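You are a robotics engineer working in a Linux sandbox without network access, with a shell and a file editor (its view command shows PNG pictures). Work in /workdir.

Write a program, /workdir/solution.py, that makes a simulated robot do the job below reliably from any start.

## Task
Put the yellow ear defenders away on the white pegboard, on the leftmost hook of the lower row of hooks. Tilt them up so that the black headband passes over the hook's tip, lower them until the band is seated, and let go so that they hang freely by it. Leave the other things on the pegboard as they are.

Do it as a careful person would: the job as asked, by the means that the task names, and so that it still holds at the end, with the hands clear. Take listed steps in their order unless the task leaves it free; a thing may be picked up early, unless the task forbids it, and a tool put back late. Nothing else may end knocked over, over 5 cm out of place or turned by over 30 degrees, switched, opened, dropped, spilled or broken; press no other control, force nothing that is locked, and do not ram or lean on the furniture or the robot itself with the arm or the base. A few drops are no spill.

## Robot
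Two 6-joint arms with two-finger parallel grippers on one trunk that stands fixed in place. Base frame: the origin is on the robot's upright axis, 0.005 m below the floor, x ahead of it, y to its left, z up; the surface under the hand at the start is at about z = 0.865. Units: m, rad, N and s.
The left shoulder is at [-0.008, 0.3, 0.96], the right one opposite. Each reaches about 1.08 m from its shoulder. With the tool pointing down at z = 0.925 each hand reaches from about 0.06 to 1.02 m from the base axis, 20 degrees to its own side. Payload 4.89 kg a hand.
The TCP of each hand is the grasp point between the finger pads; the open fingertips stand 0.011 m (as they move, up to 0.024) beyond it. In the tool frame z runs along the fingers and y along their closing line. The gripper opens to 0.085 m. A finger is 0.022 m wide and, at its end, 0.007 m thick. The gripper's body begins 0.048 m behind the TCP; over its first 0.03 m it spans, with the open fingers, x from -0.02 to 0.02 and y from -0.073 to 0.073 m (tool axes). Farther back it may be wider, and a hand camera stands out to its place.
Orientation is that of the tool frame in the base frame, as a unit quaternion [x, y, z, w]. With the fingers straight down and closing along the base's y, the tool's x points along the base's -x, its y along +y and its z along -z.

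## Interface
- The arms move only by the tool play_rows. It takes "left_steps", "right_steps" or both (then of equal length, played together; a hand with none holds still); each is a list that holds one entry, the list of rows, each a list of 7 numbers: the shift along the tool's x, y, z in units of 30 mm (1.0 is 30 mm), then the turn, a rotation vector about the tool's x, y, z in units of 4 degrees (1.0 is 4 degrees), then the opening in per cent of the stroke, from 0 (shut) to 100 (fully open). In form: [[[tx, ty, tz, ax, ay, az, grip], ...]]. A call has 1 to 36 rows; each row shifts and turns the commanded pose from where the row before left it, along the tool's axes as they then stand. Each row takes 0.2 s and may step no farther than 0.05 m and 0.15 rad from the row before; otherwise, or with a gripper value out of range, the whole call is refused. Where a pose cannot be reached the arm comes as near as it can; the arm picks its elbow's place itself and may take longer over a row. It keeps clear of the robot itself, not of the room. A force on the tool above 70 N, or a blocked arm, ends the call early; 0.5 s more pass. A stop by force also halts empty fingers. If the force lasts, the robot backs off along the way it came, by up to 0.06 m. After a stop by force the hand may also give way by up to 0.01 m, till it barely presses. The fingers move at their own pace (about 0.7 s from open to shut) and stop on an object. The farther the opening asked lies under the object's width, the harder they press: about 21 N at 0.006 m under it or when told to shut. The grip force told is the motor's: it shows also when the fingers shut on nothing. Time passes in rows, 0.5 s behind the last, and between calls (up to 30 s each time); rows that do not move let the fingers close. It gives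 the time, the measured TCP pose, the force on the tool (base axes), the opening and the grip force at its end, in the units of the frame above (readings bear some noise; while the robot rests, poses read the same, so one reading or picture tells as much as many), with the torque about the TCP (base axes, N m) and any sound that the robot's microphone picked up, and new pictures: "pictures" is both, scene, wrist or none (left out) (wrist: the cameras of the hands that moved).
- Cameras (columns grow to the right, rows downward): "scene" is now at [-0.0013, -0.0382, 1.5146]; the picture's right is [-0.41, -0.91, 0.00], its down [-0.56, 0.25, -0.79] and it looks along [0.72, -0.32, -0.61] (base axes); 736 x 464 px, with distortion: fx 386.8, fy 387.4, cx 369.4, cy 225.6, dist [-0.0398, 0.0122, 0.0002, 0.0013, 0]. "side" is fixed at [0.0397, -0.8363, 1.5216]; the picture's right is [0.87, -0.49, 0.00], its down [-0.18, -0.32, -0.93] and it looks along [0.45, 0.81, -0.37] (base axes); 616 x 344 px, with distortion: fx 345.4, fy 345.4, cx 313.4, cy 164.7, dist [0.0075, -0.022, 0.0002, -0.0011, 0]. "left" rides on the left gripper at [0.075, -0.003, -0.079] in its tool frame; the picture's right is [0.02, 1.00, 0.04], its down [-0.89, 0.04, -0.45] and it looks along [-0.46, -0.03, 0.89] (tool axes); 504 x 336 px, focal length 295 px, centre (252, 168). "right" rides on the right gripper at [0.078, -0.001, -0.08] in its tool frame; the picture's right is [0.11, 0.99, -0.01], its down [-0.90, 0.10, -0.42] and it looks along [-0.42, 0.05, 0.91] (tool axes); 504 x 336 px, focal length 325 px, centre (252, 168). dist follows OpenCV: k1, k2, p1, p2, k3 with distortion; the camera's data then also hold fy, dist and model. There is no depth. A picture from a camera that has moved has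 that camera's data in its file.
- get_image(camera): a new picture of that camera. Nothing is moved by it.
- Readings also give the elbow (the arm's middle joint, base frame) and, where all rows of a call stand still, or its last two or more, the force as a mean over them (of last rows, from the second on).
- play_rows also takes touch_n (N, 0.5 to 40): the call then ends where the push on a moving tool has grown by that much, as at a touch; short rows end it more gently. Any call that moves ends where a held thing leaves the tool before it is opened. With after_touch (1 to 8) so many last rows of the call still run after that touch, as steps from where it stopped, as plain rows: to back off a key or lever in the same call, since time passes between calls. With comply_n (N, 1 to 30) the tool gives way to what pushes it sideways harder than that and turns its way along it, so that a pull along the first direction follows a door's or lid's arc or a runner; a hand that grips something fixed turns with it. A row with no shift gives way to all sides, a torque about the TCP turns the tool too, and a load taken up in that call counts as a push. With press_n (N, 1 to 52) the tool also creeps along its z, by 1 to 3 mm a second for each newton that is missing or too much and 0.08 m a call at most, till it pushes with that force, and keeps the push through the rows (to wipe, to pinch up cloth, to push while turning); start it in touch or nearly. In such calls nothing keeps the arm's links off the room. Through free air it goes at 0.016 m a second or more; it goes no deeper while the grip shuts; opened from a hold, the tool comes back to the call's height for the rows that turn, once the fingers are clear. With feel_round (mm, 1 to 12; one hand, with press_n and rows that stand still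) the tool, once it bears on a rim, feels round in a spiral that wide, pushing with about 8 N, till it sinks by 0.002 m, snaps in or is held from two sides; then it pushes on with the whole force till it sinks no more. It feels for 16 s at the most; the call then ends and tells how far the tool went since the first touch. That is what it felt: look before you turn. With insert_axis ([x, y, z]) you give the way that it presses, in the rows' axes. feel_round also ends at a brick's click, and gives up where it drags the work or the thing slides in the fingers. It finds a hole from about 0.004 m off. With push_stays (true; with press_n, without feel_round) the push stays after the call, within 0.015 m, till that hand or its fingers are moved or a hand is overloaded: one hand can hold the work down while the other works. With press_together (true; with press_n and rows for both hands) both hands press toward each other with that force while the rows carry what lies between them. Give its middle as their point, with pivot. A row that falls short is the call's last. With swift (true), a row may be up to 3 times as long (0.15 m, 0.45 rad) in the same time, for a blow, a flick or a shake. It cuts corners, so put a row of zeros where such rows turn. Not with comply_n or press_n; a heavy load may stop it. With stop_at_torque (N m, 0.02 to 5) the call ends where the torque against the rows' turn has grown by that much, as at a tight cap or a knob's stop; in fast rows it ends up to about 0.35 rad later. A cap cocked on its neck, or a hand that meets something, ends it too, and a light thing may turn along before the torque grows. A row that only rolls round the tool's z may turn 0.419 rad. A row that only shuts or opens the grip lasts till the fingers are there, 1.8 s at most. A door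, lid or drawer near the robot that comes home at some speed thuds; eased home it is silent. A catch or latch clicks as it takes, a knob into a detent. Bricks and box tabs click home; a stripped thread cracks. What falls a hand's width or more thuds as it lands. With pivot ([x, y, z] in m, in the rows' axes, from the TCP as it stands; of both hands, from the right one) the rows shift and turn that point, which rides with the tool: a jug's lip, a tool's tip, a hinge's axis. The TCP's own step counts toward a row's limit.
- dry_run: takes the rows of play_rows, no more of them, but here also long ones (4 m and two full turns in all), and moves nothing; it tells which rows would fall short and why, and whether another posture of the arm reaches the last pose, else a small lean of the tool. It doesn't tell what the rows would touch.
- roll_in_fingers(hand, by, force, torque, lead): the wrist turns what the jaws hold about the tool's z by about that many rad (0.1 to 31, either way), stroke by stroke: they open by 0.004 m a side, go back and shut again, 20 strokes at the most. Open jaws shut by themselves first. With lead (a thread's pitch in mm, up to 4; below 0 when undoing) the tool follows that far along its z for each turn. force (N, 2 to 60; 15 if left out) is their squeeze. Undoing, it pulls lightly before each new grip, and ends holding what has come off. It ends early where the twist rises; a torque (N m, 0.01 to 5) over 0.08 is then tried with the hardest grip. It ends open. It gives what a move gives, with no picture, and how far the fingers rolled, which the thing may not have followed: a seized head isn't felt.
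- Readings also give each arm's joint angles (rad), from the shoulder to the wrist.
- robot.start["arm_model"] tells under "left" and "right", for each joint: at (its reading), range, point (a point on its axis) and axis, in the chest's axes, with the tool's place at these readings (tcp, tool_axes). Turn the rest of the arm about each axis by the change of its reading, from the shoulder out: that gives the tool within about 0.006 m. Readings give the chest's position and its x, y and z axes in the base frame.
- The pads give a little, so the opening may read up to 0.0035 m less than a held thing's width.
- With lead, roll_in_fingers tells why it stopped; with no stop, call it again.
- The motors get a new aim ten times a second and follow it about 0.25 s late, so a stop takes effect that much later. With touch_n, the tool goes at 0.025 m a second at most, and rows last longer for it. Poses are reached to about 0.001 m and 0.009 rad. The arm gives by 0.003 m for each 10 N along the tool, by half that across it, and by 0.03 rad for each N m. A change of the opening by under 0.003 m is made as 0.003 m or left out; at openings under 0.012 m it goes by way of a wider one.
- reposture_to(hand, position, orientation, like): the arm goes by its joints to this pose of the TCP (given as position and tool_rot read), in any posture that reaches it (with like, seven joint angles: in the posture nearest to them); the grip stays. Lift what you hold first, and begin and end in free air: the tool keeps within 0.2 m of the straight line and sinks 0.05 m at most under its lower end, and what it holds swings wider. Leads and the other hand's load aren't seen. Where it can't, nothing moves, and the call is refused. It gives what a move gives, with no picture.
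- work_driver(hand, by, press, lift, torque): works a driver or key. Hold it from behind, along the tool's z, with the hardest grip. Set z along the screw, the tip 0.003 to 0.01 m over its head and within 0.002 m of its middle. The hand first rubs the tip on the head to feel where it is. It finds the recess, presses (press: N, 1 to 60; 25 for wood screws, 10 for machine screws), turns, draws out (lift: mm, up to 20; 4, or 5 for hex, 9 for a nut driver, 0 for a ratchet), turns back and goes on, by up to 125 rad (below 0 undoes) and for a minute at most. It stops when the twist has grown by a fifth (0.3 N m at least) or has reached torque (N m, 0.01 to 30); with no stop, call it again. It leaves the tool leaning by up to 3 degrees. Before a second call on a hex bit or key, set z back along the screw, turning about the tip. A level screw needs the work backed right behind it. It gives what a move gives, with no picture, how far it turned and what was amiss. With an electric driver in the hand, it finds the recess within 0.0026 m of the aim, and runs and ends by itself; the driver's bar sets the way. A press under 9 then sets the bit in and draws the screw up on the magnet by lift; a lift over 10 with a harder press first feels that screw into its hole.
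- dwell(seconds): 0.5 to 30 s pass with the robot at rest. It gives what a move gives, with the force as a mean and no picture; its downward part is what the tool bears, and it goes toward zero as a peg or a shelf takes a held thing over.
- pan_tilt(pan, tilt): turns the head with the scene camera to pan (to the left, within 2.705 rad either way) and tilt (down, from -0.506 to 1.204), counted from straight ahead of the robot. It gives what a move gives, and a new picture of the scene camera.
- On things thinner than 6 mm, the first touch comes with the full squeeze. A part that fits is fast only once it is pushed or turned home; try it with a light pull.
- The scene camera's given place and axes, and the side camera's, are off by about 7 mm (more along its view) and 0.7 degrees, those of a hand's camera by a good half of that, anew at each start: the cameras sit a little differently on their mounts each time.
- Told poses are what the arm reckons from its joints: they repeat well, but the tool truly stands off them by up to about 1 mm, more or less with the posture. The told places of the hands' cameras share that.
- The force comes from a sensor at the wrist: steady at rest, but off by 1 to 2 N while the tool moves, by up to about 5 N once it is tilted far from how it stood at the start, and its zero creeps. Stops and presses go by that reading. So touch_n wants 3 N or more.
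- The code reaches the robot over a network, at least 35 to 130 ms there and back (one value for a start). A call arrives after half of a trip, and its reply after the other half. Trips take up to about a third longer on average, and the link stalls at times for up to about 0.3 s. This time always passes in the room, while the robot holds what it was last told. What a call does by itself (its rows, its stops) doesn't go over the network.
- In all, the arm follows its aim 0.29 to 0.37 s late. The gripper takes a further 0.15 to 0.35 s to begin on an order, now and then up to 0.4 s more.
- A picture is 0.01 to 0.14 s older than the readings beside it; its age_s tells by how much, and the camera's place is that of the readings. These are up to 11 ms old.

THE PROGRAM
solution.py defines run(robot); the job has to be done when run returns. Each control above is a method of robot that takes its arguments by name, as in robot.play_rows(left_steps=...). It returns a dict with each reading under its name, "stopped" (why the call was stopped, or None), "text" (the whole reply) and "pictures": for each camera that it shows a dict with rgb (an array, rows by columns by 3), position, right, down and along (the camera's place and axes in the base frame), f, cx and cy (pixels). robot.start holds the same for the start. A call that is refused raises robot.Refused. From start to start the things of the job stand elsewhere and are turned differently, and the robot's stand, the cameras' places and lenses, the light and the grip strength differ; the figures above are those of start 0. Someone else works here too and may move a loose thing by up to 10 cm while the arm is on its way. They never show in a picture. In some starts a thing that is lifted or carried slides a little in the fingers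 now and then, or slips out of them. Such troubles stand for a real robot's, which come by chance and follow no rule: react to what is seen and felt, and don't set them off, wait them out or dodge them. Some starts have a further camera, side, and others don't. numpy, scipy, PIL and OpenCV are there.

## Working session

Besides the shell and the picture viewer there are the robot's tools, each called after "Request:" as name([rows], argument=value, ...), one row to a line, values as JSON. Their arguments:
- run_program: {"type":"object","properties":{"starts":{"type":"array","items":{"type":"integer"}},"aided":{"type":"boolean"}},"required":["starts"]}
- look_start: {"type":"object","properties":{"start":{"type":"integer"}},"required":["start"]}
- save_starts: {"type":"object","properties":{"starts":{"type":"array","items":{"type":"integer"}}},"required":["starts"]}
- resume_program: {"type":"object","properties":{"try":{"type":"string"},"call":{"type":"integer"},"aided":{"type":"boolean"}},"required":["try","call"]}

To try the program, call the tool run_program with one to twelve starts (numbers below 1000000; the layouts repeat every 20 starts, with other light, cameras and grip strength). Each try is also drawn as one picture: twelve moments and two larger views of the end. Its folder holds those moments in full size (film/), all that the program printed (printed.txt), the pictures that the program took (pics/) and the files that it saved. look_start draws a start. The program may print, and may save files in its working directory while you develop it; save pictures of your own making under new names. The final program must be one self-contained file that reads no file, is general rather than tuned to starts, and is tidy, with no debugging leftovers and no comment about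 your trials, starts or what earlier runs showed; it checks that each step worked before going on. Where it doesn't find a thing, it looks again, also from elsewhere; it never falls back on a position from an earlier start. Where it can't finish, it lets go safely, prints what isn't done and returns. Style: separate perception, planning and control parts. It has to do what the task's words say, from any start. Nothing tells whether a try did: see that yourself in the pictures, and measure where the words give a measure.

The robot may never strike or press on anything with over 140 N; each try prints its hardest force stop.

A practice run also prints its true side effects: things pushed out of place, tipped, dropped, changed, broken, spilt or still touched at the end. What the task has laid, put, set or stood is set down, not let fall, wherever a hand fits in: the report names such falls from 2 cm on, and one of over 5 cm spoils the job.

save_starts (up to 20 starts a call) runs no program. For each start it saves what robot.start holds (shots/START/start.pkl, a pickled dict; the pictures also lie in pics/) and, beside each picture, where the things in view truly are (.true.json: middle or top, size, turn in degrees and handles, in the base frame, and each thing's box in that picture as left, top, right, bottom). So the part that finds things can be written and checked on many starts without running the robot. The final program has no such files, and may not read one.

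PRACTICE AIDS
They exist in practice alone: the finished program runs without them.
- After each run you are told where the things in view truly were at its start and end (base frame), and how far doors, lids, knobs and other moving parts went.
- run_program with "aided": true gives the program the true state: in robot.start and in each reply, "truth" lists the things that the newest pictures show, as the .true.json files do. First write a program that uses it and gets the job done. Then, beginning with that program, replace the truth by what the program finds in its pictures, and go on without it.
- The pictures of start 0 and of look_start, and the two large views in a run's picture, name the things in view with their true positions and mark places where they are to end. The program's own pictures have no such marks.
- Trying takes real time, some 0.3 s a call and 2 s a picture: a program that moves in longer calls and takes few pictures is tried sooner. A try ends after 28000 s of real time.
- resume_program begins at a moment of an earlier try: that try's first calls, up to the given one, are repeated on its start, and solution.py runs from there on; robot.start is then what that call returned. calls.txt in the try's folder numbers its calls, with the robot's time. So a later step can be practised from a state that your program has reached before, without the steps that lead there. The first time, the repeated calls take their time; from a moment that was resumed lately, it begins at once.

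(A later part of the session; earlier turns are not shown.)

Request:
run_program(starts=[46,47,48,49,50,51,52,53,54,55,56,57])

```text
start 46: the program ran to its end; ended at 102 s after 65 calls; force stops 0; side effects: none; picture: runs/023_start46/film.png
truly, at the start (base frame, m): ear defenders middle [0.286, 0.148, 0.896], turned 169.0 degrees; bottom left pegboard hook top [0.919, 0.075, 1.317], turned -89.0 degrees
truly, at the end (base frame, m): ear defenders middle [0.907, 0.077, 1.233], turned -90.0 degrees; bottom left pegboard hook top [0.919, 0.075, 1.317], turned -89.0 degrees
truly, parts that move: parts scale tare button slides from 0 (shut) to 2 (open) mm: -0 at the start, -0 to -0 on the way, -0 at the end; top right small parts cabinet drawer slides from 0 (shut) to 125 (open) mm: 0 at the start, 0 to 0 on the way, 0 at the end; second right small parts cabinet drawer slides from 0 (shut) to 125 (open) mm: 0 at the start, 0 to 0 on the way, 0 at the end; third right small parts cabinet drawer slides from 0 (shut) to 125 (open) mm: 0 at the start, 0 to 0 on the way, 0 at the end; first aid cabinet door turns from 0 (shut) to 105 (open) degrees: 0 at the start, 0 to 0 on the way, 0 at the end; top middle small parts cabinet drawer slides from 0 (shut) to 125 (open) mm: 0 at the start, 0 to 0 on the way, 0 at the end; second middle small parts cabinet drawer slides from 0 (shut) to 125 (open) mm: 0 at the start, 0 to 0 on the way, 0 at the end; bottom right small parts cabinet drawer slides from 0 (shut) to 125 (open) mm: 0 at the start, 0 to 0 on the way, 0 at the end
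Done: the ear defenders hang by their band on the hook.

start 47: the program ran to its end; ended at 104 s after 65 calls; force stops 0; side effects: none; picture: runs/023_start47/film.png
truly, at the start (base frame, m): ear defenders middle [0.366, -0.168, 0.9], turned 30.0 degrees; bottom left pegboard hook top [0.971, 0.103, 1.321], turned -95.0 degrees
truly, at the end (base frame, m): ear defenders middle [0.959, 0.105, 1.237], turned -95.0 degrees; bottom left pegboard hook top [0.971, 0.103, 1.321], turned -95.0 degrees
truly, parts that move: parts scale tare button slides from 0 (shut) to 2 (open) mm: -0 at the start, -0 to -0 on the way, -0 at the end; top right small parts cabinet drawer slides from 0 (shut) to 125 (open) mm: 0 at the start, 0 to 0 on the way, 0 at the end; second right small parts cabinet drawer slides from 0 (shut) to 125 (open) mm: 0 at the start, 0 to 0 on the way, 0 at the end; third right small parts cabinet drawer slides from 0 (shut) to 125 (open) mm: 0 at the start, 0 to 0 on the way, 0 at the end; first aid cabinet door turns from 0 (shut) to 105 (open) degrees: 0 at the start, 0 to 0 on the way, 0 at the end; top middle small parts cabinet drawer slides from 0 (shut) to 125 (open) mm: 0 at the start, 0 to 0 on the way, 0 at the end; second middle small parts cabinet drawer slides from 0 (shut) to 125 (open) mm: 0 at the start, 0 to 0 on the way, 0 at the end; bottom right small parts cabinet drawer slides from 0 (shut) to 125 (open) mm: 0 at the start, 0 to 0 on the way, 0 at the end
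Done: the ear defenders hang by their band on the hook.

start 48: the program ran to its end; ended at 100 s after 65 calls; force stops 0; side effects: none; picture: runs/023_start48/film.png
truly, at the start (base frame, m): ear defenders middle [0.308, 0.068, 0.908], turned 11.0 degrees; bottom left pegboard hook top [0.936, 0.033, 1.329], turned -89.0 degrees
truly, at the end (base frame, m): ear defenders middle [0.924, 0.035, 1.245], turned -90.0 degrees; bottom left pegboard hook top [0.936, 0.033, 1.329], turned -89.0 degrees
truly, parts that move: parts scale tare button slides from 0 (shut) to 2 (open) mm: -0 at the start, -0 to -0 on the way, -0 at the end; top right small parts cabinet drawer slides from 0 (shut) to 125 (open) mm: 0 at the start, 0 to 0 on the way, 0 at the end; second right small parts cabinet drawer slides from 0 (shut) to 125 (open) mm: 0 at the start, 0 to 0 on the way, 0 at the end; first aid cabinet door turns from 0 (shut) to 105 (open) degrees: 0 at the start, 0 to 0 on the way, 0 at the end; top middle small parts cabinet drawer slides from 0 (shut) to 125 (open) mm: 0 at the start, 0 to 0 on the way, 0 at the end; third right small parts cabinet drawer slides from 0 (shut) to 125 (open) mm: 0 at the start, 0 to 0 on the way, 0 at the end; second middle small parts cabinet drawer slides from 0 (shut) to 125 (open) mm: 0 at the start, 0 to 0 on the way, 0 at the end; bottom right small parts cabinet drawer slides from 0 (shut) to 125 (open) mm: 0 at the start, 0 to 0 on the way, 0 at the end
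Done: the ear defenders hang by their band on the hook.

start 49: the program ran to its end; ended at 108 s after 65 calls; force stops 0; side effects: none; picture: runs/023_start49/film.png
truly, at the start (base frame, m): ear defenders middle [0.353, -0.045, 0.893], turned 108.0 degrees; bottom left pegboard hook top [0.974, 0.031, 1.314], turned -87.0 degrees
truly, at the end (base frame, m): ear defenders middle [0.963, 0.032, 1.23], turned -87.0 degrees; bottom left pegboard hook top [0.974, 0.031, 1.314], turned -87.0 degrees
truly, parts that move: parts scale tare button slides from 0 (shut) to 2 (open) mm: -0 at the start, -0 to -0 on the way, -0 at the end; top right small parts cabinet drawer slides from 0 (shut) to 125 (open) mm: 0 at the start, 0 to 0 on the way, 0 at the end; second right small parts cabinet drawer slides from 0 (shut) to 125 (open) mm: 0 at the start, 0 to 0 on the way, 0 at the end; first aid cabinet door turns from 0 (shut) to 105 (open) degrees: 0 at the start, 0 to 0 on the way, 0 at the end; top middle small parts cabinet drawer slides from 0 (shut) to 125 (open) mm: 0 at the start, 0 to 0 on the way, 0 at the end; third right small parts cabinet drawer slides from 0 (shut) to 125 (open) mm: 0 at the start, 0 to 0 on the way, 0 at the end; second middle small parts cabinet drawer slides from 0 (shut) to 125 (open) mm: 0 at the start, 0 to 0 on the way, 0 at the end; bottom right small parts cabinet drawer slides from 0 (shut) to 125 (open) mm: 0 at the start, 0 to 0 on the way, 0 at the end
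Done: the ear defenders hang by their band on the hook.

start 50: the program ran to its end; ended at 111 s after 65 calls; force stops 0; side effects: none; picture: runs/023_start50/film.png
truly, at the start (base frame, m): ear defenders middle [0.334, 0.075, 0.892], turned 98.0 degrees; bottom left pegboard hook top [0.928, -0.004, 1.312], turned -91.0 degrees
truly, at the end (base frame, m): ear defenders middle [0.917, -0.003, 1.229], turned -91.0 degrees; bottom left pegboard hook top [0.928, -0.004, 1.312], turned -91.0 degrees
truly, parts that move: parts scale tare button slides from 0 (shut) to 2 (open) mm: -0 at the start, -0 to -0 on the way, -0 at the end; top right small parts cabinet drawer slides from 0 (shut) to 125 (open) mm: 0 at the start, 0 to 0 on the way, 0 at the end; second right small parts cabinet drawer slides from 0 (shut) to 125 (open) mm: 0 at the start, 0 to 0 on the way, 0 at the end; first aid cabinet door turns from 0 (shut) to 105 (open) degrees: 0 at the start, 0 to 0 on the way, 0 at the end; top middle small parts cabinet drawer slides from 0 (shut) to 125 (open) mm: 0 at the start, 0 to 0 on the way, 0 at the end; third right small parts cabinet drawer slides from 0 (shut) to 125 (open) mm: 0 at the start, 0 to 0 on the way, 0 at the end; second middle small parts cabinet drawer slides from 0 (shut) to 125 (open) mm: 0 at the start, 0 to 0 on the way, 0 at the end; spray bottle trigger turns from 0 (shut) to 20 (open) degrees: -0 at the start, -0 to -0 on the way, -0 at the end
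Done: the ear defenders hang by their band on the hook.

start 51: the program ran to its end; ended at 97 s after 65 calls; force stops 0; side effects: none; picture: runs/023_start51/film.png
truly, at the start (base frame, m): ear defenders middle [0.302, 0.103, 0.893], turned -117.0 degrees; bottom left pegboard hook top [0.94, 0.149, 1.314], turned -84.0 degrees
truly, at the end (base frame, m): ear defenders middle [0.928, 0.15, 1.23], turned -85.0 degrees; bottom left pegboard hook top [0.94, 0.149, 1.314], turned -84.0 degrees
truly, parts that move: parts scale tare button slides from 0 (shut) to 2 (open) mm: -0 at the start, -0 to -0 on the way, -0 at the end; top right small parts cabinet drawer slides from 0 (shut) to 125 (open) mm: 0 at the start, 0 to 0 on the way, 0 at the end; second right small parts cabinet drawer slides from 0 (shut) to 125 (open) mm: 0 at the start, 0 to 0 on the way, 0 at the end; first aid cabinet door turns from 0 (shut) to 105 (open) degrees: 0 at the start, 0 to 0 on the way, 0 at the end; top middle small parts cabinet drawer slides from 0 (shut) to 125 (open) mm: 0 at the start, 0 to 0 on the way, 0 at the end; third right small parts cabinet drawer slides from 0 (shut) to 125 (open) mm: 0 at the start, 0 to 0 on the way, 0 at the end; second middle small parts cabinet drawer slides from 0 (shut) to 125 (open) mm: 0 at the start, 0 to 0 on the way, 0 at the end; bottom right small parts cabinet drawer slides from 0 (shut) to 125 (open) mm: 0 at the start, 0 to 0 on the way, 0 at the end
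Done: the ear defenders hang by their band on the hook.

start 52: the program ran to its end; ended at 106 s after 65 calls; force stops 0; side effects: none; picture: runs/023_start52/film.png
truly, at the start (base frame, m): ear defenders middle [0.393, -0.142, 0.893], turned 122.0 degrees; bottom left pegboard hook top [0.942, 0.038, 1.314], turned -89.0 degrees
truly, at the end (base frame, m): ear defenders middle [0.931, 0.04, 1.23], turned -89.0 degrees; bottom left pegboard hook top [0.942, 0.038, 1.314], turned -89.0 degrees
truly, parts that move: parts scale tare button slides from 0 (shut) to 2 (open) mm: -0 at the start, -0 to -0 on the way, -0 at the end; top right small parts cabinet drawer slides from 0 (shut) to 125 (open) mm: 0 at the start, 0 to 0 on the way, 0 at the end; second right small parts cabinet drawer slides from 0 (shut) to 125 (open) mm: 0 at the start, 0 to 0 on the way, 0 at the end; first aid cabinet door turns from 0 (shut) to 105 (open) degrees: 0 at the start, 0 to 0 on the way, 0 at the end; top middle small parts cabinet drawer slides from 0 (shut) to 125 (open) mm: 0 at the start, 0 to 0 on the way, 0 at the end; third right small parts cabinet drawer slides from 0 (shut) to 125 (open) mm: 0 at the start, 0 to 0 on the way, 0 at the end; second middle small parts cabinet drawer slides from 0 (shut) to 125 (open) mm: 0 at the start, 0 to 0 on the way, 0 at the end; bottom right small parts cabinet drawer slides from 0 (shut) to 125 (open) mm: 0 at the start, 0 to 0 on the way, 0 at the end
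Done: the ear defenders hang by their band on the hook.

start 53: the program ran to its end; ended at 99 s after 65 calls; force stops 0; side effects: none; picture: runs/023_start53/film.png
truly, at the start (base frame, m): ear defenders middle [0.377, -0.216, 0.898], turned -11.0 degrees; bottom left pegboard hook top [0.922, -0.015, 1.319], turned -92.0 degrees
truly, at the end (base frame, m): ear defenders middle [0.91, -0.014, 1.236], turned -92.0 degrees; bottom left pegboard hook top [0.922, -0.015, 1.319], turned -92.0 degrees
truly, parts that move: parts scale tare button slides from 0 (shut) to 2 (open) mm: -0 at the start, -0 to -0 on the way, -0 at the end; top right small parts cabinet drawer slides from 0 (shut) to 125 (open) mm: 0 at the start, 0 to 0 on the way, 0 at the end; second right small parts cabinet drawer slides from 0 (shut) to 125 (open) mm: 0 at the start, 0 to 0 on the way, 0 at the end; first aid cabinet door turns from 0 (shut) to 105 (open) degrees: 0 at the start, 0 to 0 on the way, 0 at the end; top middle small parts cabinet drawer slides from 0 (shut) to 125 (open) mm: 0 at the start, 0 to 0 on the way, 0 at the end; third right small parts cabinet drawer slides from 0 (shut) to 125 (open) mm: 0 at the start, 0 to 0 on the way, 0 at the end; second middle small parts cabinet drawer slides from 0 (shut) to 125 (open) mm: 0 at the start, 0 to 0 on the way, 0 at the end; bottom right small parts cabinet drawer slides from 0 (shut) to 125 (open) mm: 0 at the start, 0 to 0 on the way, 0 at the end
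Done: the ear defenders hang by their band on the hook.

start 54: the program ran to its end; ended at 105 s after 66 calls; force stops 0; side effects: none; picture: runs/023_start54/film.png
truly, at the start (base frame, m): ear defenders middle [0.358, -0.31, 0.896], turned 18.0 degrees; bottom left pegboard hook top [0.939, -0.036, 1.316], turned -94.0 degrees
truly, at the end (base frame, m): ear defenders middle [0.927, -0.034, 1.233], turned -94.0 degrees; bottom left pegboard hook top [0.939, -0.036, 1.316], turned -94.0 degrees
truly, parts that move: parts scale tare button slides from 0 (shut) to 2 (open) mm: -0 at the start, -0 to -0 on the way, -0 at the end; top right small parts cabinet drawer slides from 0 (shut) to 125 (open) mm: 0 at the start, 0 to 0 on the way, 0 at the end; second right small parts cabinet drawer slides from 0 (shut) to 125 (open) mm: 0 at the start, 0 to 0 on the way, 0 at the end; first aid cabinet door turns from 0 (shut) to 105 (open) degrees: 0 at the start, 0 to 0 on the way, 0 at the end; top middle small parts cabinet drawer slides from 0 (shut) to 125 (open) mm: 0 at the start, 0 to 0 on the way, 0 at the end; third right small parts cabinet drawer slides from 0 (shut) to 125 (open) mm: 0 at the start, 0 to 0 on the way, 0 at the end; second middle small parts cabinet drawer slides from 0 (shut) to 125 (open) mm: 0 at the start, 0 to 0 on the way, 0 at the end; bottom right small parts cabinet drawer slides from 0 (shut) to 125 (open) mm: 0 at the start, 0 to 0 on the way, 0 at the end
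Done: the ear defenders hang by their band on the hook.

start 55: the program ran to its end; ended at 99 s after 65 calls; force stops 0; side effects: none; picture: runs/023_start55/film.png
truly, at the start (base frame, m): ear defenders middle [0.374, -0.216, 0.901], turned -113.0 degrees; bottom left pegboard hook top [0.94, -0.065, 1.322], turned -95.0 degrees
truly, at the end (base frame, m): ear defenders middle [0.928, -0.064, 1.238], turned -95.0 degrees; bottom left pegboard hook top [0.94, -0.065, 1.322], turned -95.0 degrees
truly, parts that move: parts scale tare button slides from 0 (shut) to 2 (open) mm: -0 at the start, -0 to -0 on the way, -0 at the end; top right small parts cabinet drawer slides from 0 (shut) to 125 (open) mm: 0 at the start, 0 to 0 on the way, 0 at the end; second right small parts cabinet drawer slides from 0 (shut) to 125 (open) mm: 0 at the start, 0 to 0 on the way, 0 at the end; first aid cabinet door turns from 0 (shut) to 105 (open) degrees: 0 at the start, 0 to 0 on the way, 0 at the end; top middle small parts cabinet drawer slides from 0 (shut) to 125 (open) mm: 0 at the start, 0 to 0 on the way, 0 at the end; third right small parts cabinet drawer slides from 0 (shut) to 125 (open) mm: 0 at the start, 0 to 0 on the way, 0 at the end; second middle small parts cabinet drawer slides from 0 (shut) to 125 (open) mm: 0 at the start, 0 to 0 on the way, 0 at the end; bottom right small parts cabinet drawer slides from 0 (shut) to 125 (open) mm: 0 at the start, 0 to 0 on the way, 0 at the end
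Done: the ear defenders hang by their band on the hook.

start 56: the program ran to its end; ended at 106 s after 71 calls; force stops 0; side effects: none; picture: runs/023_start56/film.png
truly, at the start (base frame, m): ear defenders middle [0.306, 0.074, 0.892], turned -178.0 degrees; bottom left pegboard hook top [0.95, 0.04, 1.313], turned -86.0 degrees
truly, at the end (base frame, m): ear defenders middle [0.937, 0.039, 1.229], turned -86.0 degrees; bottom left pegboard hook top [0.95, 0.04, 1.313], turned -86.0 degrees
truly, parts that move: top right small parts cabinet drawer slides from 0 (shut) to 125 (open) mm: 0 at the start, 0 to 0 on the way, 0 at the end; parts scale tare button slides from 0 (shut) to 2 (open) mm: -0 at the start, -0 to -0 on the way, -0 at the end; second right small parts cabinet drawer slides from 0 (shut) to 125 (open) mm: 0 at the start, 0 to 0 on the way, 0 at the end; third right small parts cabinet drawer slides from 0 (shut) to 125 (open) mm: 0 at the start, 0 to 0 on the way, 0 at the end; first aid cabinet door turns from 0 (shut) to 105 (open) degrees: 0 at the start, 0 to 0 on the way, 0 at the end; top middle small parts cabinet drawer slides from 0 (shut) to 125 (open) mm: 0 at the start, 0 to 0 on the way, 0 at the end; second middle small parts cabinet drawer slides from 0 (shut) to 125 (open) mm: 0 at the start, 0 to 0 on the way, 0 at the end; bottom right small parts cabinet drawer slides from 0 (shut) to 125 (open) mm: 0 at the start, 0 to 0 on the way, 0 at the end
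Done: the ear defenders hang by their band on the hook.

start 57: the program ran to its end; ended at 126 s after 78 calls; force stops 0; side effects: none; picture: runs/023_start57/film.png
truly, at the start (base frame, m): ear defenders middle [0.396, 0.072, 0.905], turned 56.0 degrees; bottom left pegboard hook top [0.931, 0.054, 1.326], turned -88.0 degrees
truly, at the end (base frame, m): ear defenders middle [0.919, 0.056, 1.242], turned -88.0 degrees; bottom left pegboard hook top [0.931, 0.054, 1.326], turned -88.0 degrees
truly, parts that move: parts scale tare button slides from 0 (shut) to 2 (open) mm: -0 at the start, -0 to -0 on the way, -0 at the end; top right small parts cabinet drawer slides from 0 (shut) to 125 (open) mm: 0 at the start, 0 to 0 on the way, 0 at the end; second right small parts cabinet drawer slides from 0 (shut) to 125 (open) mm: 0 at the start, 0 to 0 on the way, 0 at the end; first aid cabinet door turns from 0 (shut) to 105 (open) degrees: 0 at the start, 0 to 0 on the way, 0 at the end; top middle small parts cabinet drawer slides from 0 (shut) to 125 (open) mm: 0 at the start, 0 to 0 on the way, 0 at the end; third right small parts cabinet drawer slides from 0 (shut) to 125 (open) mm: 0 at the start, 0 to 0 on the way, 0 at the end; second middle small parts cabinet drawer slides from 0 (shut) to 125 (open) mm: 0 at the start, 0 to 0 on the way, 0 at the end; bottom right small parts cabinet drawer slides from 0 (shut) to 125 (open) mm: 0 at the start, 0 to 0 on the way, 0 at the end
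Setback: the ear defenders are not where they were seen.
Done: the ear defenders hang by their band on the hook.
```

View /workdir/runs/023_start57/film.png

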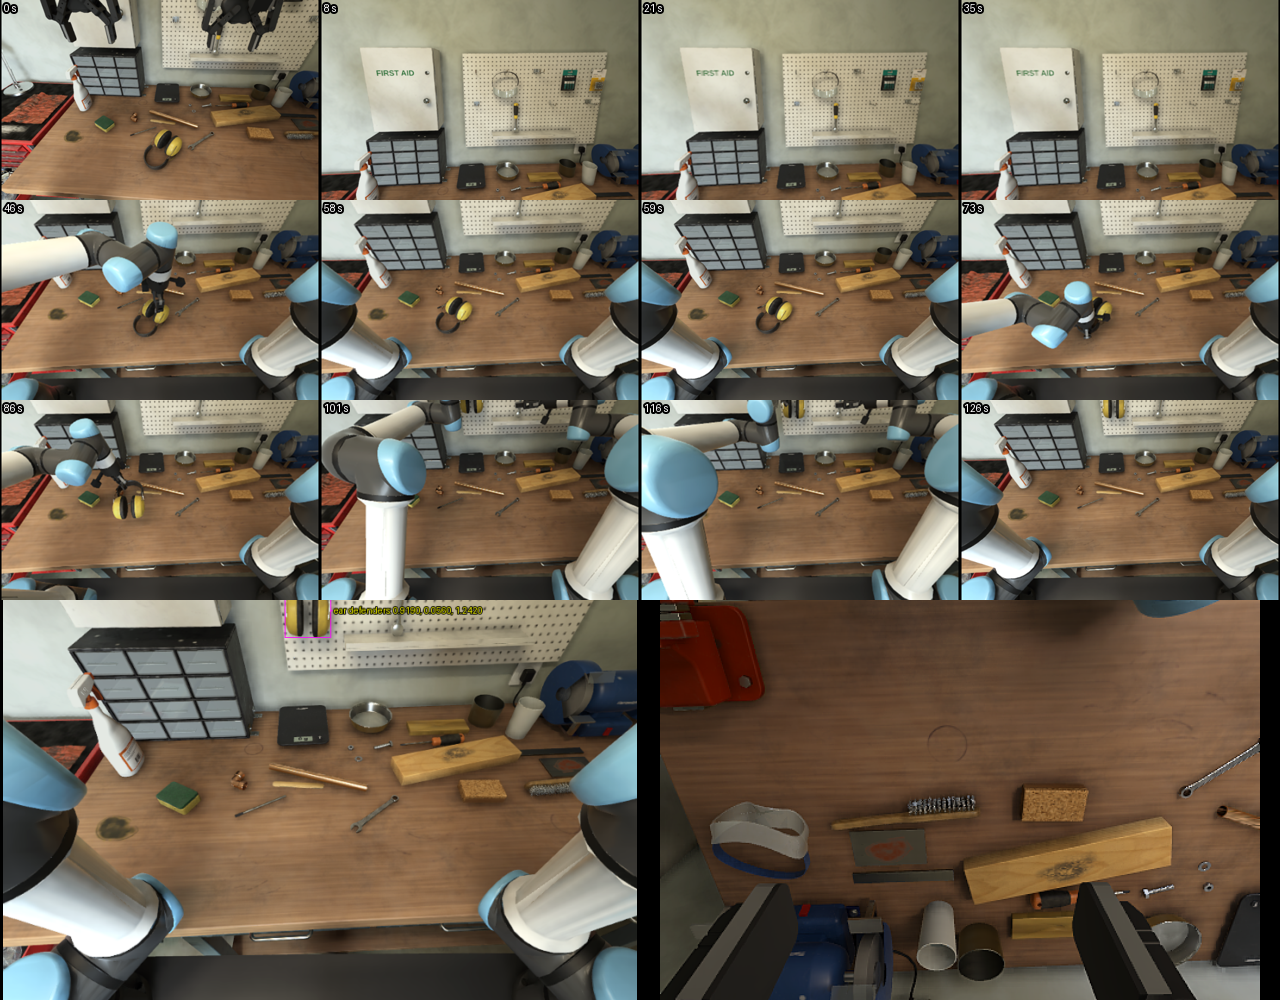

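```bash
cd /workdir && for d in runs/023_*; do echo "$d: $(cat $d/printed.txt | tr '\n' '|' | cut -c1-200)"; done; ls runs/023_start57 runs/023_start57/film
```

```text
runs/023_start46: Done: the ear defenders hang by their band on the hook.|
runs/023_start47: Done: the ear defenders hang by their band on the hook.|
runs/023_start48: Done: the ear defenders hang by their band on the hook.|
runs/023_start49: Done: the ear defenders hang by their band on the hook.|
runs/023_start50: Done: the ear defenders hang by their band on the hook.|
runs/023_start51: Done: the ear defenders hang by their band on the hook.|
runs/023_start52: Done: the ear defenders hang by their band on the hook.|
runs/023_start53: Done: the ear defenders hang by their band on the hook.|
runs/023_start54: Done: the ear defenders hang by their band on the hook.|
runs/023_start55: Done: the ear defenders hang by their band on the hook.|
runs/023_start56: Done: the ear defenders hang by their band on the hook.|
runs/023_start57: Setback: the ear defenders are not where they were seen.|Done: the ear defenders hang by their band on the hook.|
runs/023_start57:
calls.txt
film
film.png
pics
printed.txt
solution.py

runs/023_start57/film:
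00_0s.png
01_8s.png
02_21s.png
03_35s.png
04_46s.png
05_58s.png
06_59s.png
07_73s.png
08_86s.png
09_101s.png
10_116s.png
11_126s.png
```

```bash
cd /workdir && cat > dev/last.py <<'E'
import glob,sys,cv2,numpy as np
ims=[]
for d in sorted(glob.glob(f'/workdir/runs/{sys.argv[1]}_*')):
    f=sorted(glob.glob(d+'/pics/*.png'))[-1]
    im=cv2.imread(f)[20:320,90:420].copy()
    cv2.putText(im,d.split('_')[-1],(4,16),0,0.55,(0,0,255),2); ims.append(im)
while len(ims)%4: ims.append(np.zeros_like(ims[0]))
cv2.imwrite('/workdir/dev/ends.png',np.vstack([np.hstack(ims[i:i+4]) for i in range(0,len(ims),4)]))
E
python dev/last.py 023
```

```text
(no output)
```

View /workdir/dev/ends.png

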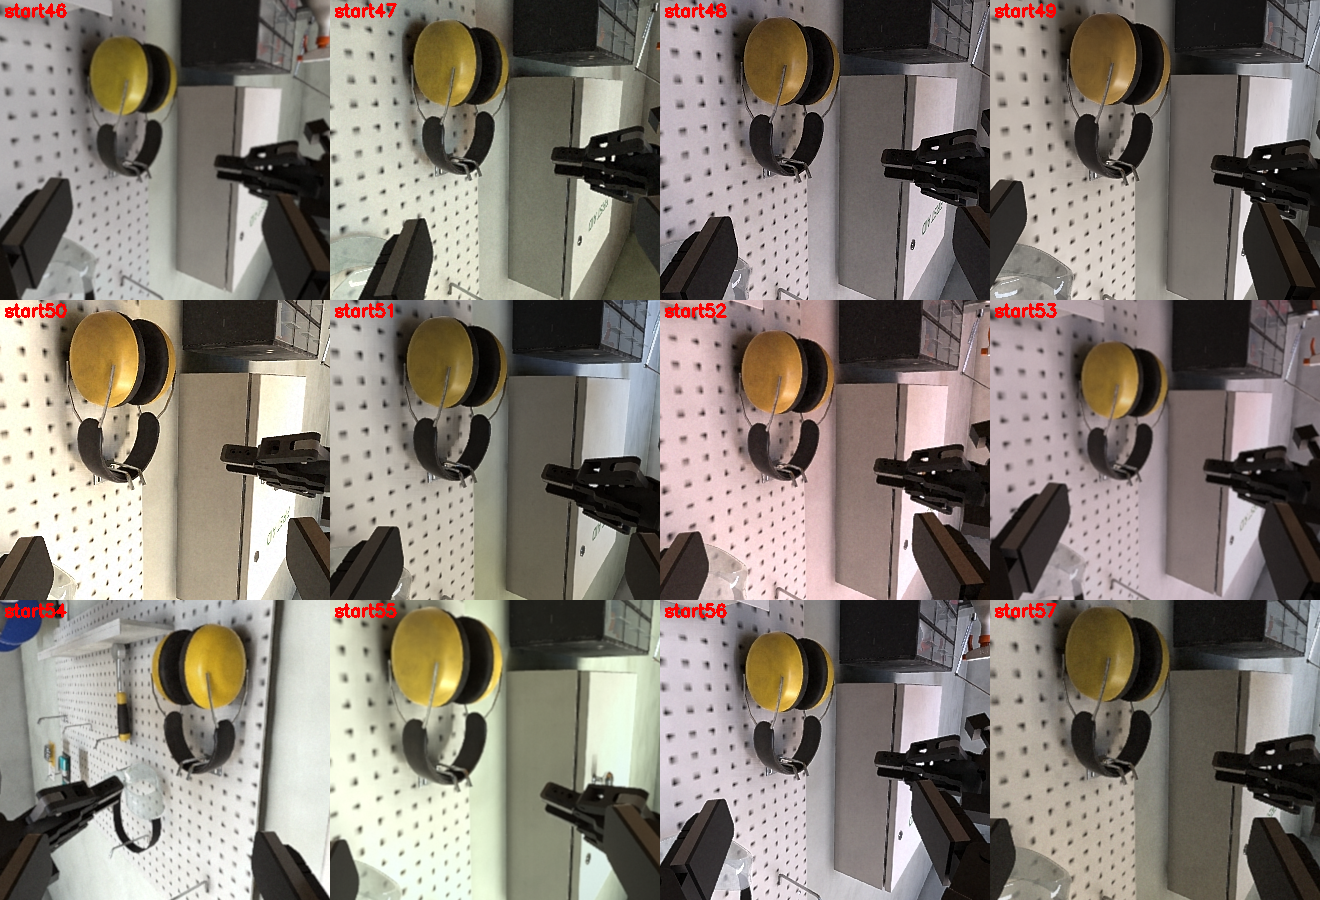

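Request:
run_program(starts=[58,59,60,61,62,63,64,65,1066,2067,3072,4081])

```text
start 58: the program ran to its end; ended at 134 s after 80 calls; force stops 0; side effects: none; picture: runs/024_start58/film.png
truly, at the start (base frame, m): ear defenders middle [0.312, -0.15, 0.892], turned 34.0 degrees; bottom left pegboard hook top [0.928, 0.088, 1.313], turned -89.0 degrees
truly, at the end (base frame, m): ear defenders middle [0.916, 0.088, 1.229], turned -89.0 degrees; bottom left pegboard hook top [0.928, 0.088, 1.313], turned -89.0 degrees
truly, parts that move: parts scale tare button slides from 0 (shut) to 2 (open) mm: -0 at the start, -0 to -0 on the way, -0 at the end; top right small parts cabinet drawer slides from 0 (shut) to 125 (open) mm: 0 at the start, 0 to 0 on the way, 0 at the end; second right small parts cabinet drawer slides from 0 (shut) to 125 (open) mm: 0 at the start, 0 to 0 on the way, 0 at the end; first aid cabinet door turns from 0 (shut) to 105 (open) degrees: 0 at the start, 0 to 0 on the way, 0 at the end; top middle small parts cabinet drawer slides from 0 (shut) to 125 (open) mm: 0 at the start, 0 to 0 on the way, 0 at the end; third right small parts cabinet drawer slides from 0 (shut) to 125 (open) mm: 0 at the start, 0 to 0 on the way, 0 at the end; second middle small parts cabinet drawer slides from 0 (shut) to 125 (open) mm: 0 at the start, 0 to 0 on the way, 0 at the end; bottom right small parts cabinet drawer slides from 0 (shut) to 125 (open) mm: 0 at the start, 0 to 0 on the way, 0 at the end
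Setback: the ear defenders are not where they were seen.
Done: the ear defenders hang by their band on the hook.

start 59: the program ran to its end; ended at 101 s after 65 calls; force stops 0; side effects: none; picture: runs/024_start59/film.png
truly, at the start (base frame, m): ear defenders middle [0.414, 0.108, 0.9], turned -170.0 degrees; bottom left pegboard hook top [0.935, 0.05, 1.321], turned -90.0 degrees
truly, at the end (base frame, m): ear defenders middle [0.924, 0.052, 1.237], turned -90.0 degrees; bottom left pegboard hook top [0.935, 0.05, 1.321], turned -90.0 degrees
truly, parts that move: parts scale tare button slides from 0 (shut) to 2 (open) mm: -0 at the start, -0 to -0 on the way, -0 at the end; top right small parts cabinet drawer slides from 0 (shut) to 125 (open) mm: 0 at the start, 0 to 0 on the way, 0 at the end; second right small parts cabinet drawer slides from 0 (shut) to 125 (open) mm: 0 at the start, 0 to 0 on the way, 0 at the end; first aid cabinet door turns from 0 (shut) to 105 (open) degrees: 0 at the start, 0 to 0 on the way, 0 at the end; top middle small parts cabinet drawer slides from 0 (shut) to 125 (open) mm: 0 at the start, 0 to 0 on the way, 0 at the end; third right small parts cabinet drawer slides from 0 (shut) to 125 (open) mm: 0 at the start, 0 to 0 on the way, 0 at the end; second middle small parts cabinet drawer slides from 0 (shut) to 125 (open) mm: 0 at the start, 0 to 0 on the way, 0 at the end; bottom right small parts cabinet drawer slides from 0 (shut) to 125 (open) mm: 0 at the start, 0 to 0 on the way, 0 at the end
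Done: the ear defenders hang by their band on the hook.

start 60: the program ran to its end; ended at 132 s after 78 calls; force stops 0; side effects: none; picture: runs/024_start60/film.png
truly, at the start (base frame, m): ear defenders middle [0.392, -0.265, 0.906], turned -14.0 degrees; bottom left pegboard hook top [0.918, 0.017, 1.327], turned -90.0 degrees
truly, at the end (base frame, m): ear defenders middle [0.906, 0.017, 1.243], turned -90.0 degrees; bottom left pegboard hook top [0.918, 0.017, 1.327], turned -90.0 degrees
truly, parts that move: parts scale tare button slides from 0 (shut) to 2 (open) mm: -0 at the start, -0 to -0 on the way, -0 at the end; top right small parts cabinet drawer slides from 0 (shut) to 125 (open) mm: 0 at the start, 0 to 0 on the way, 0 at the end; second right small parts cabinet drawer slides from 0 (shut) to 125 (open) mm: 0 at the start, 0 to 0 on the way, 0 at the end; first aid cabinet door turns from 0 (shut) to 105 (open) degrees: 0 at the start, 0 to 0 on the way, 0 at the end; top middle small parts cabinet drawer slides from 0 (shut) to 125 (open) mm: 0 at the start, 0 to 0 on the way, 0 at the end; third right small parts cabinet drawer slides from 0 (shut) to 125 (open) mm: 0 at the start, 0 to 0 on the way, 0 at the end; second middle small parts cabinet drawer slides from 0 (shut) to 125 (open) mm: 0 at the start, 0 to 0 on the way, 0 at the end; bottom right small parts cabinet drawer slides from 0 (shut) to 125 (open) mm: 0 at the start, 0 to 0 on the way, 0 at the end
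Setback: the ear defenders are not where they were seen.
Done: the ear defenders hang by their band on the hook.

start 61: the program ran to its end; ended at 136 s after 88 calls; force stops 0; side effects: none; picture: runs/024_start61/film.png
truly, at the start (base frame, m): ear defenders middle [0.349, -0.094, 0.9], turned 153.0 degrees; bottom left pegboard hook top [0.998, -0.035, 1.32], turned -97.0 degrees
truly, at the end (base frame, m): ear defenders middle [0.941, -0.283, 1.235], turned -97.0 degrees; bottom left pegboard hook top [0.998, -0.035, 1.32], turned -97.0 degrees
truly, parts that move: parts scale tare button slides from 0 (shut) to 2 (open) mm: -0 at the start, -0 to -0 on the way, -0 at the end; top right small parts cabinet drawer slides from 0 (shut) to 125 (open) mm: 0 at the start, 0 to 0 on the way, 0 at the end; right bench drawer slides from 0 (shut) to 360 (open) mm: 0 at the start, 0 to 0 on the way, 0 at the end; middle bench drawer slides from 0 (shut) to 360 (open) mm: 0 at the start, 0 to 0 on the way, 0 at the end; second right small parts cabinet drawer slides from 0 (shut) to 125 (open) mm: 0 at the start, 0 to 0 on the way, 0 at the end
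Done: the ear defenders hang by their band on the hook.

start 62: the program ran to its end; ended at 107 s after 65 calls; force stops 0; side effects: none; picture: runs/024_start62/film.png
truly, at the start (base frame, m): ear defenders middle [0.347, 0.013, 0.911], turned 135.0 degrees; bottom left pegboard hook top [0.935, 0.036, 1.332], turned -88.0 degrees
truly, at the end (base frame, m): ear defenders middle [0.923, 0.038, 1.248], turned -88.0 degrees; bottom left pegboard hook top [0.935, 0.036, 1.332], turned -88.0 degrees
truly, parts that move: parts scale tare button slides from 0 (shut) to 2 (open) mm: -0 at the start, -0 to -0 on the way, -0 at the end; top right small parts cabinet drawer slides from 0 (shut) to 125 (open) mm: 0 at the start, 0 to 0 on the way, 0 at the end; second right small parts cabinet drawer slides from 0 (shut) to 125 (open) mm: 0 at the start, 0 to 0 on the way, 0 at the end; third right small parts cabinet drawer slides from 0 (shut) to 125 (open) mm: 0 at the start, 0 to 0 on the way, 0 at the end; first aid cabinet door turns from 0 (shut) to 105 (open) degrees: 0 at the start, 0 to 0 on the way, 0 at the end; top middle small parts cabinet drawer slides from 0 (shut) to 125 (open) mm: 0 at the start, 0 to 0 on the way, 0 at the end; second middle small parts cabinet drawer slides from 0 (shut) to 125 (open) mm: 0 at the start, 0 to 0 on the way, 0 at the end; bottom right small parts cabinet drawer slides from 0 (shut) to 125 (open) mm: 0 at the start, 0 to 0 on the way, 0 at the end
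Done: the ear defenders hang by their band on the hook.

start 63: the program ran to its end; ended at 100 s after 65 calls; force stops 0; side effects: none; picture: runs/024_start63/film.png
truly, at the start (base frame, m): ear defenders middle [0.374, 0.004, 0.906], turned -145.0 degrees; bottom left pegboard hook top [0.937, 0.083, 1.327], turned -86.0 degrees
truly, at the end (base frame, m): ear defenders middle [0.925, 0.083, 1.243], turned -86.0 degrees; bottom left pegboard hook top [0.937, 0.083, 1.327], turned -86.0 degrees
truly, parts that move: parts scale tare button slides from 0 (shut) to 2 (open) mm: -0 at the start, -0 to -0 on the way, -0 at the end; top right small parts cabinet drawer slides from 0 (shut) to 125 (open) mm: 0 at the start, 0 to 0 on the way, 0 at the end; second right small parts cabinet drawer slides from 0 (shut) to 125 (open) mm: 0 at the start, 0 to 0 on the way, 0 at the end; third right small parts cabinet drawer slides from 0 (shut) to 125 (open) mm: 0 at the start, 0 to 0 on the way, 0 at the end; first aid cabinet door turns from 0 (shut) to 105 (open) degrees: -0 at the start, -0 to -0 on the way, -0 at the end; top middle small parts cabinet drawer slides from 0 (shut) to 125 (open) mm: 0 at the start, 0 to 0 on the way, 0 at the end; second middle small parts cabinet drawer slides from 0 (shut) to 125 (open) mm: 0 at the start, 0 to 0 on the way, 0 at the end; bottom right small parts cabinet drawer slides from 0 (shut) to 125 (open) mm: 0 at the start, 0 to 0 on the way, 0 at the end
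Done: the ear defenders hang by their band on the hook.

start 64: the program ran to its end; ended at 105 s after 68 calls; force stops 0; side effects: none; picture: runs/024_start64/film.png
truly, at the start (base frame, m): ear defenders middle [0.362, -0.062, 0.906], turned -2.0 degrees; bottom left pegboard hook top [0.969, 0.177, 1.327], turned -85.0 degrees
truly, at the end (base frame, m): ear defenders middle [0.957, 0.176, 1.243], turned -85.0 degrees; bottom left pegboard hook top [0.969, 0.177, 1.327], turned -85.0 degrees
truly, parts that move: parts scale tare button slides from 0 (shut) to 2 (open) mm: -0 at the start, -0 to -0 on the way, -0 at the end; top right small parts cabinet drawer slides from 0 (shut) to 125 (open) mm: 0 at the start, 0 to 0 on the way, 0 at the end; second right small parts cabinet drawer slides from 0 (shut) to 125 (open) mm: 0 at the start, 0 to 0 on the way, 0 at the end; first aid cabinet door turns from 0 (shut) to 105 (open) degrees: 0 at the start, 0 to 0 on the way, 0 at the end; top middle small parts cabinet drawer slides from 0 (shut) to 125 (open) mm: 0 at the start, 0 to 0 on the way, 0 at the end; third right small parts cabinet drawer slides from 0 (shut) to 125 (open) mm: 0 at the start, 0 to 0 on the way, 0 at the end; second middle small parts cabinet drawer slides from 0 (shut) to 125 (open) mm: 0 at the start, 0 to 0 on the way, 0 at the end; bottom right small parts cabinet drawer slides from 0 (shut) to 125 (open) mm: 0 at the start, 0 to 0 on the way, 0 at the end
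Done: the ear defenders hang by their band on the hook.

start 65: the program ran to its end; ended at 97 s after 65 calls; force stops 0; side effects: none; picture: runs/024_start65/film.png
truly, at the start (base frame, m): ear defenders middle [0.349, -0.167, 0.904], turned -77.0 degrees; bottom left pegboard hook top [0.963, 0.223, 1.325], turned -86.0 degrees
truly, at the end (base frame, m): ear defenders middle [0.951, 0.224, 1.241], turned -87.0 degrees; bottom left pegboard hook top [0.963, 0.223, 1.325], turned -86.0 degrees
truly, parts that move: parts scale tare button slides from 0 (shut) to 2 (open) mm: -0 at the start, -0 to -0 on the way, -0 at the end; top right small parts cabinet drawer slides from 0 (shut) to 125 (open) mm: 0 at the start, 0 to 0 on the way, 0 at the end; second right small parts cabinet drawer slides from 0 (shut) to 125 (open) mm: 0 at the start, 0 to 0 on the way, 0 at the end; first aid cabinet door turns from 0 (shut) to 105 (open) degrees: 0 at the start, 0 to 0 on the way, 0 at the end; top middle small parts cabinet drawer slides from 0 (shut) to 125 (open) mm: 0 at the start, 0 to 0 on the way, 0 at the end; third right small parts cabinet drawer slides from 0 (shut) to 125 (open) mm: 0 at the start, 0 to 0 on the way, 0 at the end; second middle small parts cabinet drawer slides from 0 (shut) to 125 (open) mm: 0 at the start, 0 to 0 on the way, 0 at the end; bottom right small parts cabinet drawer slides from 0 (shut) to 125 (open) mm: 0 at the start, 0 to 0 on the way, 0 at the end
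Done: the ear defenders hang by their band on the hook.

start 1066: the program ran to its end; ended at 170 s after 97 calls; force stops 0; side effects: none; picture: runs/024_start1066/film.png
truly, at the start (base frame, m): ear defenders middle [0.286, 0.148, 0.896], turned 169.0 degrees; bottom left pegboard hook top [0.919, 0.075, 1.317], turned -89.0 degrees
truly, at the end (base frame, m): ear defenders middle [0.907, 0.075, 1.233], turned -89.0 degrees; bottom left pegboard hook top [0.919, 0.075, 1.317], turned -89.0 degrees
truly, parts that move: parts scale tare button slides from 0 (shut) to 2 (open) mm: -0 at the start, -0 to -0 on the way, -0 at the end; top right small parts cabinet drawer slides from 0 (shut) to 125 (open) mm: 0 at the start, 0 to 0 on the way, 0 at the end; second right small parts cabinet drawer slides from 0 (shut) to 125 (open) mm: 0 at the start, 0 to 0 on the way, 0 at the end; first aid cabinet door turns from 0 (shut) to 105 (open) degrees: 0 at the start, 0 to 0 on the way, 0 at the end; top middle small parts cabinet drawer slides from 0 (shut) to 125 (open) mm: 0 at the start, 0 to 0 on the way, 0 at the end; third right small parts cabinet drawer slides from 0 (shut) to 125 (open) mm: 0 at the start, 0 to 0 on the way, 0 at the end; second middle small parts cabinet drawer slides from 0 (shut) to 125 (open) mm: 0 at the start, 0 to 0 on the way, 0 at the end; bottom right small parts cabinet drawer slides from 0 (shut) to 125 (open) mm: 0 at the start, 0 to 0 on the way, 0 at the end
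Setback: the ear defenders are not where they were seen.
Setback: the ear defenders slipped out of the fingers.
Done: the ear defenders hang by their band on the hook.

start 2067: the program ran to its end; ended at 108 s after 65 calls; force stops 0; side effects: none; picture: runs/024_start2067/film.png
truly, at the start (base frame, m): ear defenders middle [0.366, -0.168, 0.9], turned 30.0 degrees; bottom left pegboard hook top [0.971, 0.103, 1.321], turned -95.0 degrees
truly, at the end (base frame, m): ear defenders middle [0.959, 0.104, 1.237], turned -95.0 degrees; bottom left pegboard hook top [0.971, 0.103, 1.321], turned -95.0 degrees
truly, parts that move: parts scale tare button slides from 0 (shut) to 2 (open) mm: -0 at the start, -0 to -0 on the way, -0 at the end; top right small parts cabinet drawer slides from 0 (shut) to 125 (open) mm: 0 at the start, 0 to 0 on the way, 0 at the end; second right small parts cabinet drawer slides from 0 (shut) to 125 (open) mm: 0 at the start, 0 to 0 on the way, 0 at the end; third right small parts cabinet drawer slides from 0 (shut) to 125 (open) mm: 0 at the start, 0 to 0 on the way, 0 at the end; first aid cabinet door turns from 0 (shut) to 105 (open) degrees: 0 at the start, 0 to 0 on the way, 0 at the end; top middle small parts cabinet drawer slides from 0 (shut) to 125 (open) mm: 0 at the start, 0 to 0 on the way, 0 at the end; second middle small parts cabinet drawer slides from 0 (shut) to 125 (open) mm: 0 at the start, 0 to 0 on the way, 0 at the end; bottom right small parts cabinet drawer slides from 0 (shut) to 125 (open) mm: 0 at the start, 0 to 0 on the way, 0 at the end
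Done: the ear defenders hang by their band on the hook.

start 3072: the program ran to its end; ended at 136 s after 78 calls; force stops 0; side effects: none; picture: runs/024_start3072/film.png
truly, at the start (base frame, m): ear defenders middle [0.393, -0.142, 0.893], turned 122.0 degrees; bottom left pegboard hook top [0.942, 0.038, 1.314], turned -89.0 degrees
truly, at the end (base frame, m): ear defenders middle [0.929, 0.038, 1.23], turned -88.0 degrees; bottom left pegboard hook top [0.942, 0.038, 1.314], turned -89.0 degrees
truly, parts that move: parts scale tare button slides from 0 (shut) to 2 (open) mm: -0 at the start, -0 to -0 on the way, -0 at the end; top right small parts cabinet drawer slides from 0 (shut) to 125 (open) mm: 0 at the start, 0 to 0 on the way, 0 at the end; second right small parts cabinet drawer slides from 0 (shut) to 125 (open) mm: 0 at the start, 0 to 0 on the way, 0 at the end; third right small parts cabinet drawer slides from 0 (shut) to 125 (open) mm: 0 at the start, 0 to 0 on the way, 0 at the end; first aid cabinet door turns from 0 (shut) to 105 (open) degrees: 0 at the start, 0 to 0 on the way, 0 at the end; top middle small parts cabinet drawer slides from 0 (shut) to 125 (open) mm: 0 at the start, 0 to 0 on the way, 0 at the end; second middle small parts cabinet drawer slides from 0 (shut) to 125 (open) mm: 0 at the start, 0 to 0 on the way, 0 at the end; bottom right small parts cabinet drawer slides from 0 (shut) to 125 (open) mm: 0 at the start, 0 to 0 on the way, 0 at the end
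Setback: the ear defenders are not where they were seen.
Done: the ear defenders hang by their band on the hook.

start 4081: the program ran to its end; ended at 105 s after 65 calls; force stops 0; side effects: none; picture: runs/024_start4081/film.png
truly, at the start (base frame, m): ear defenders middle [0.349, -0.094, 0.9], turned 153.0 degrees; bottom left pegboard hook top [0.998, -0.035, 1.32], turned -97.0 degrees
truly, at the end (base frame, m): ear defenders middle [0.986, -0.032, 1.237], turned -97.0 degrees; bottom left pegboard hook top [0.998, -0.035, 1.32], turned -97.0 degrees
truly, parts that move: parts scale tare button slides from 0 (shut) to 2 (open) mm: -0 at the start, -0 to -0 on the way, -0 at the end; top right small parts cabinet drawer slides from 0 (shut) to 125 (open) mm: 0 at the start, 0 to 0 on the way, 0 at the end; second right small parts cabinet drawer slides from 0 (shut) to 125 (open) mm: 0 at the start, 0 to 0 on the way, 0 at the end; first aid cabinet door turns from 0 (shut) to 105 (open) degrees: 0 at the start, 0 to 0 on the way, 0 at the end; top middle small parts cabinet drawer slides from 0 (shut) to 125 (open) mm: 0 at the start, 0 to 0 on the way, 0 at the end; third right small parts cabinet drawer slides from 0 (shut) to 125 (open) mm: 0 at the start, 0 to 0 on the way, 0 at the end; second middle small parts cabinet drawer slides from 0 (shut) to 125 (open) mm: 0 at the start, 0 to 0 on the way, 0 at the end; bottom right small parts cabinet drawer slides from 0 (shut) to 125 (open) mm: 0 at the start, 0 to 0 on the way, 0 at the end
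Done: the ear defenders hang by their band on the hook.
```

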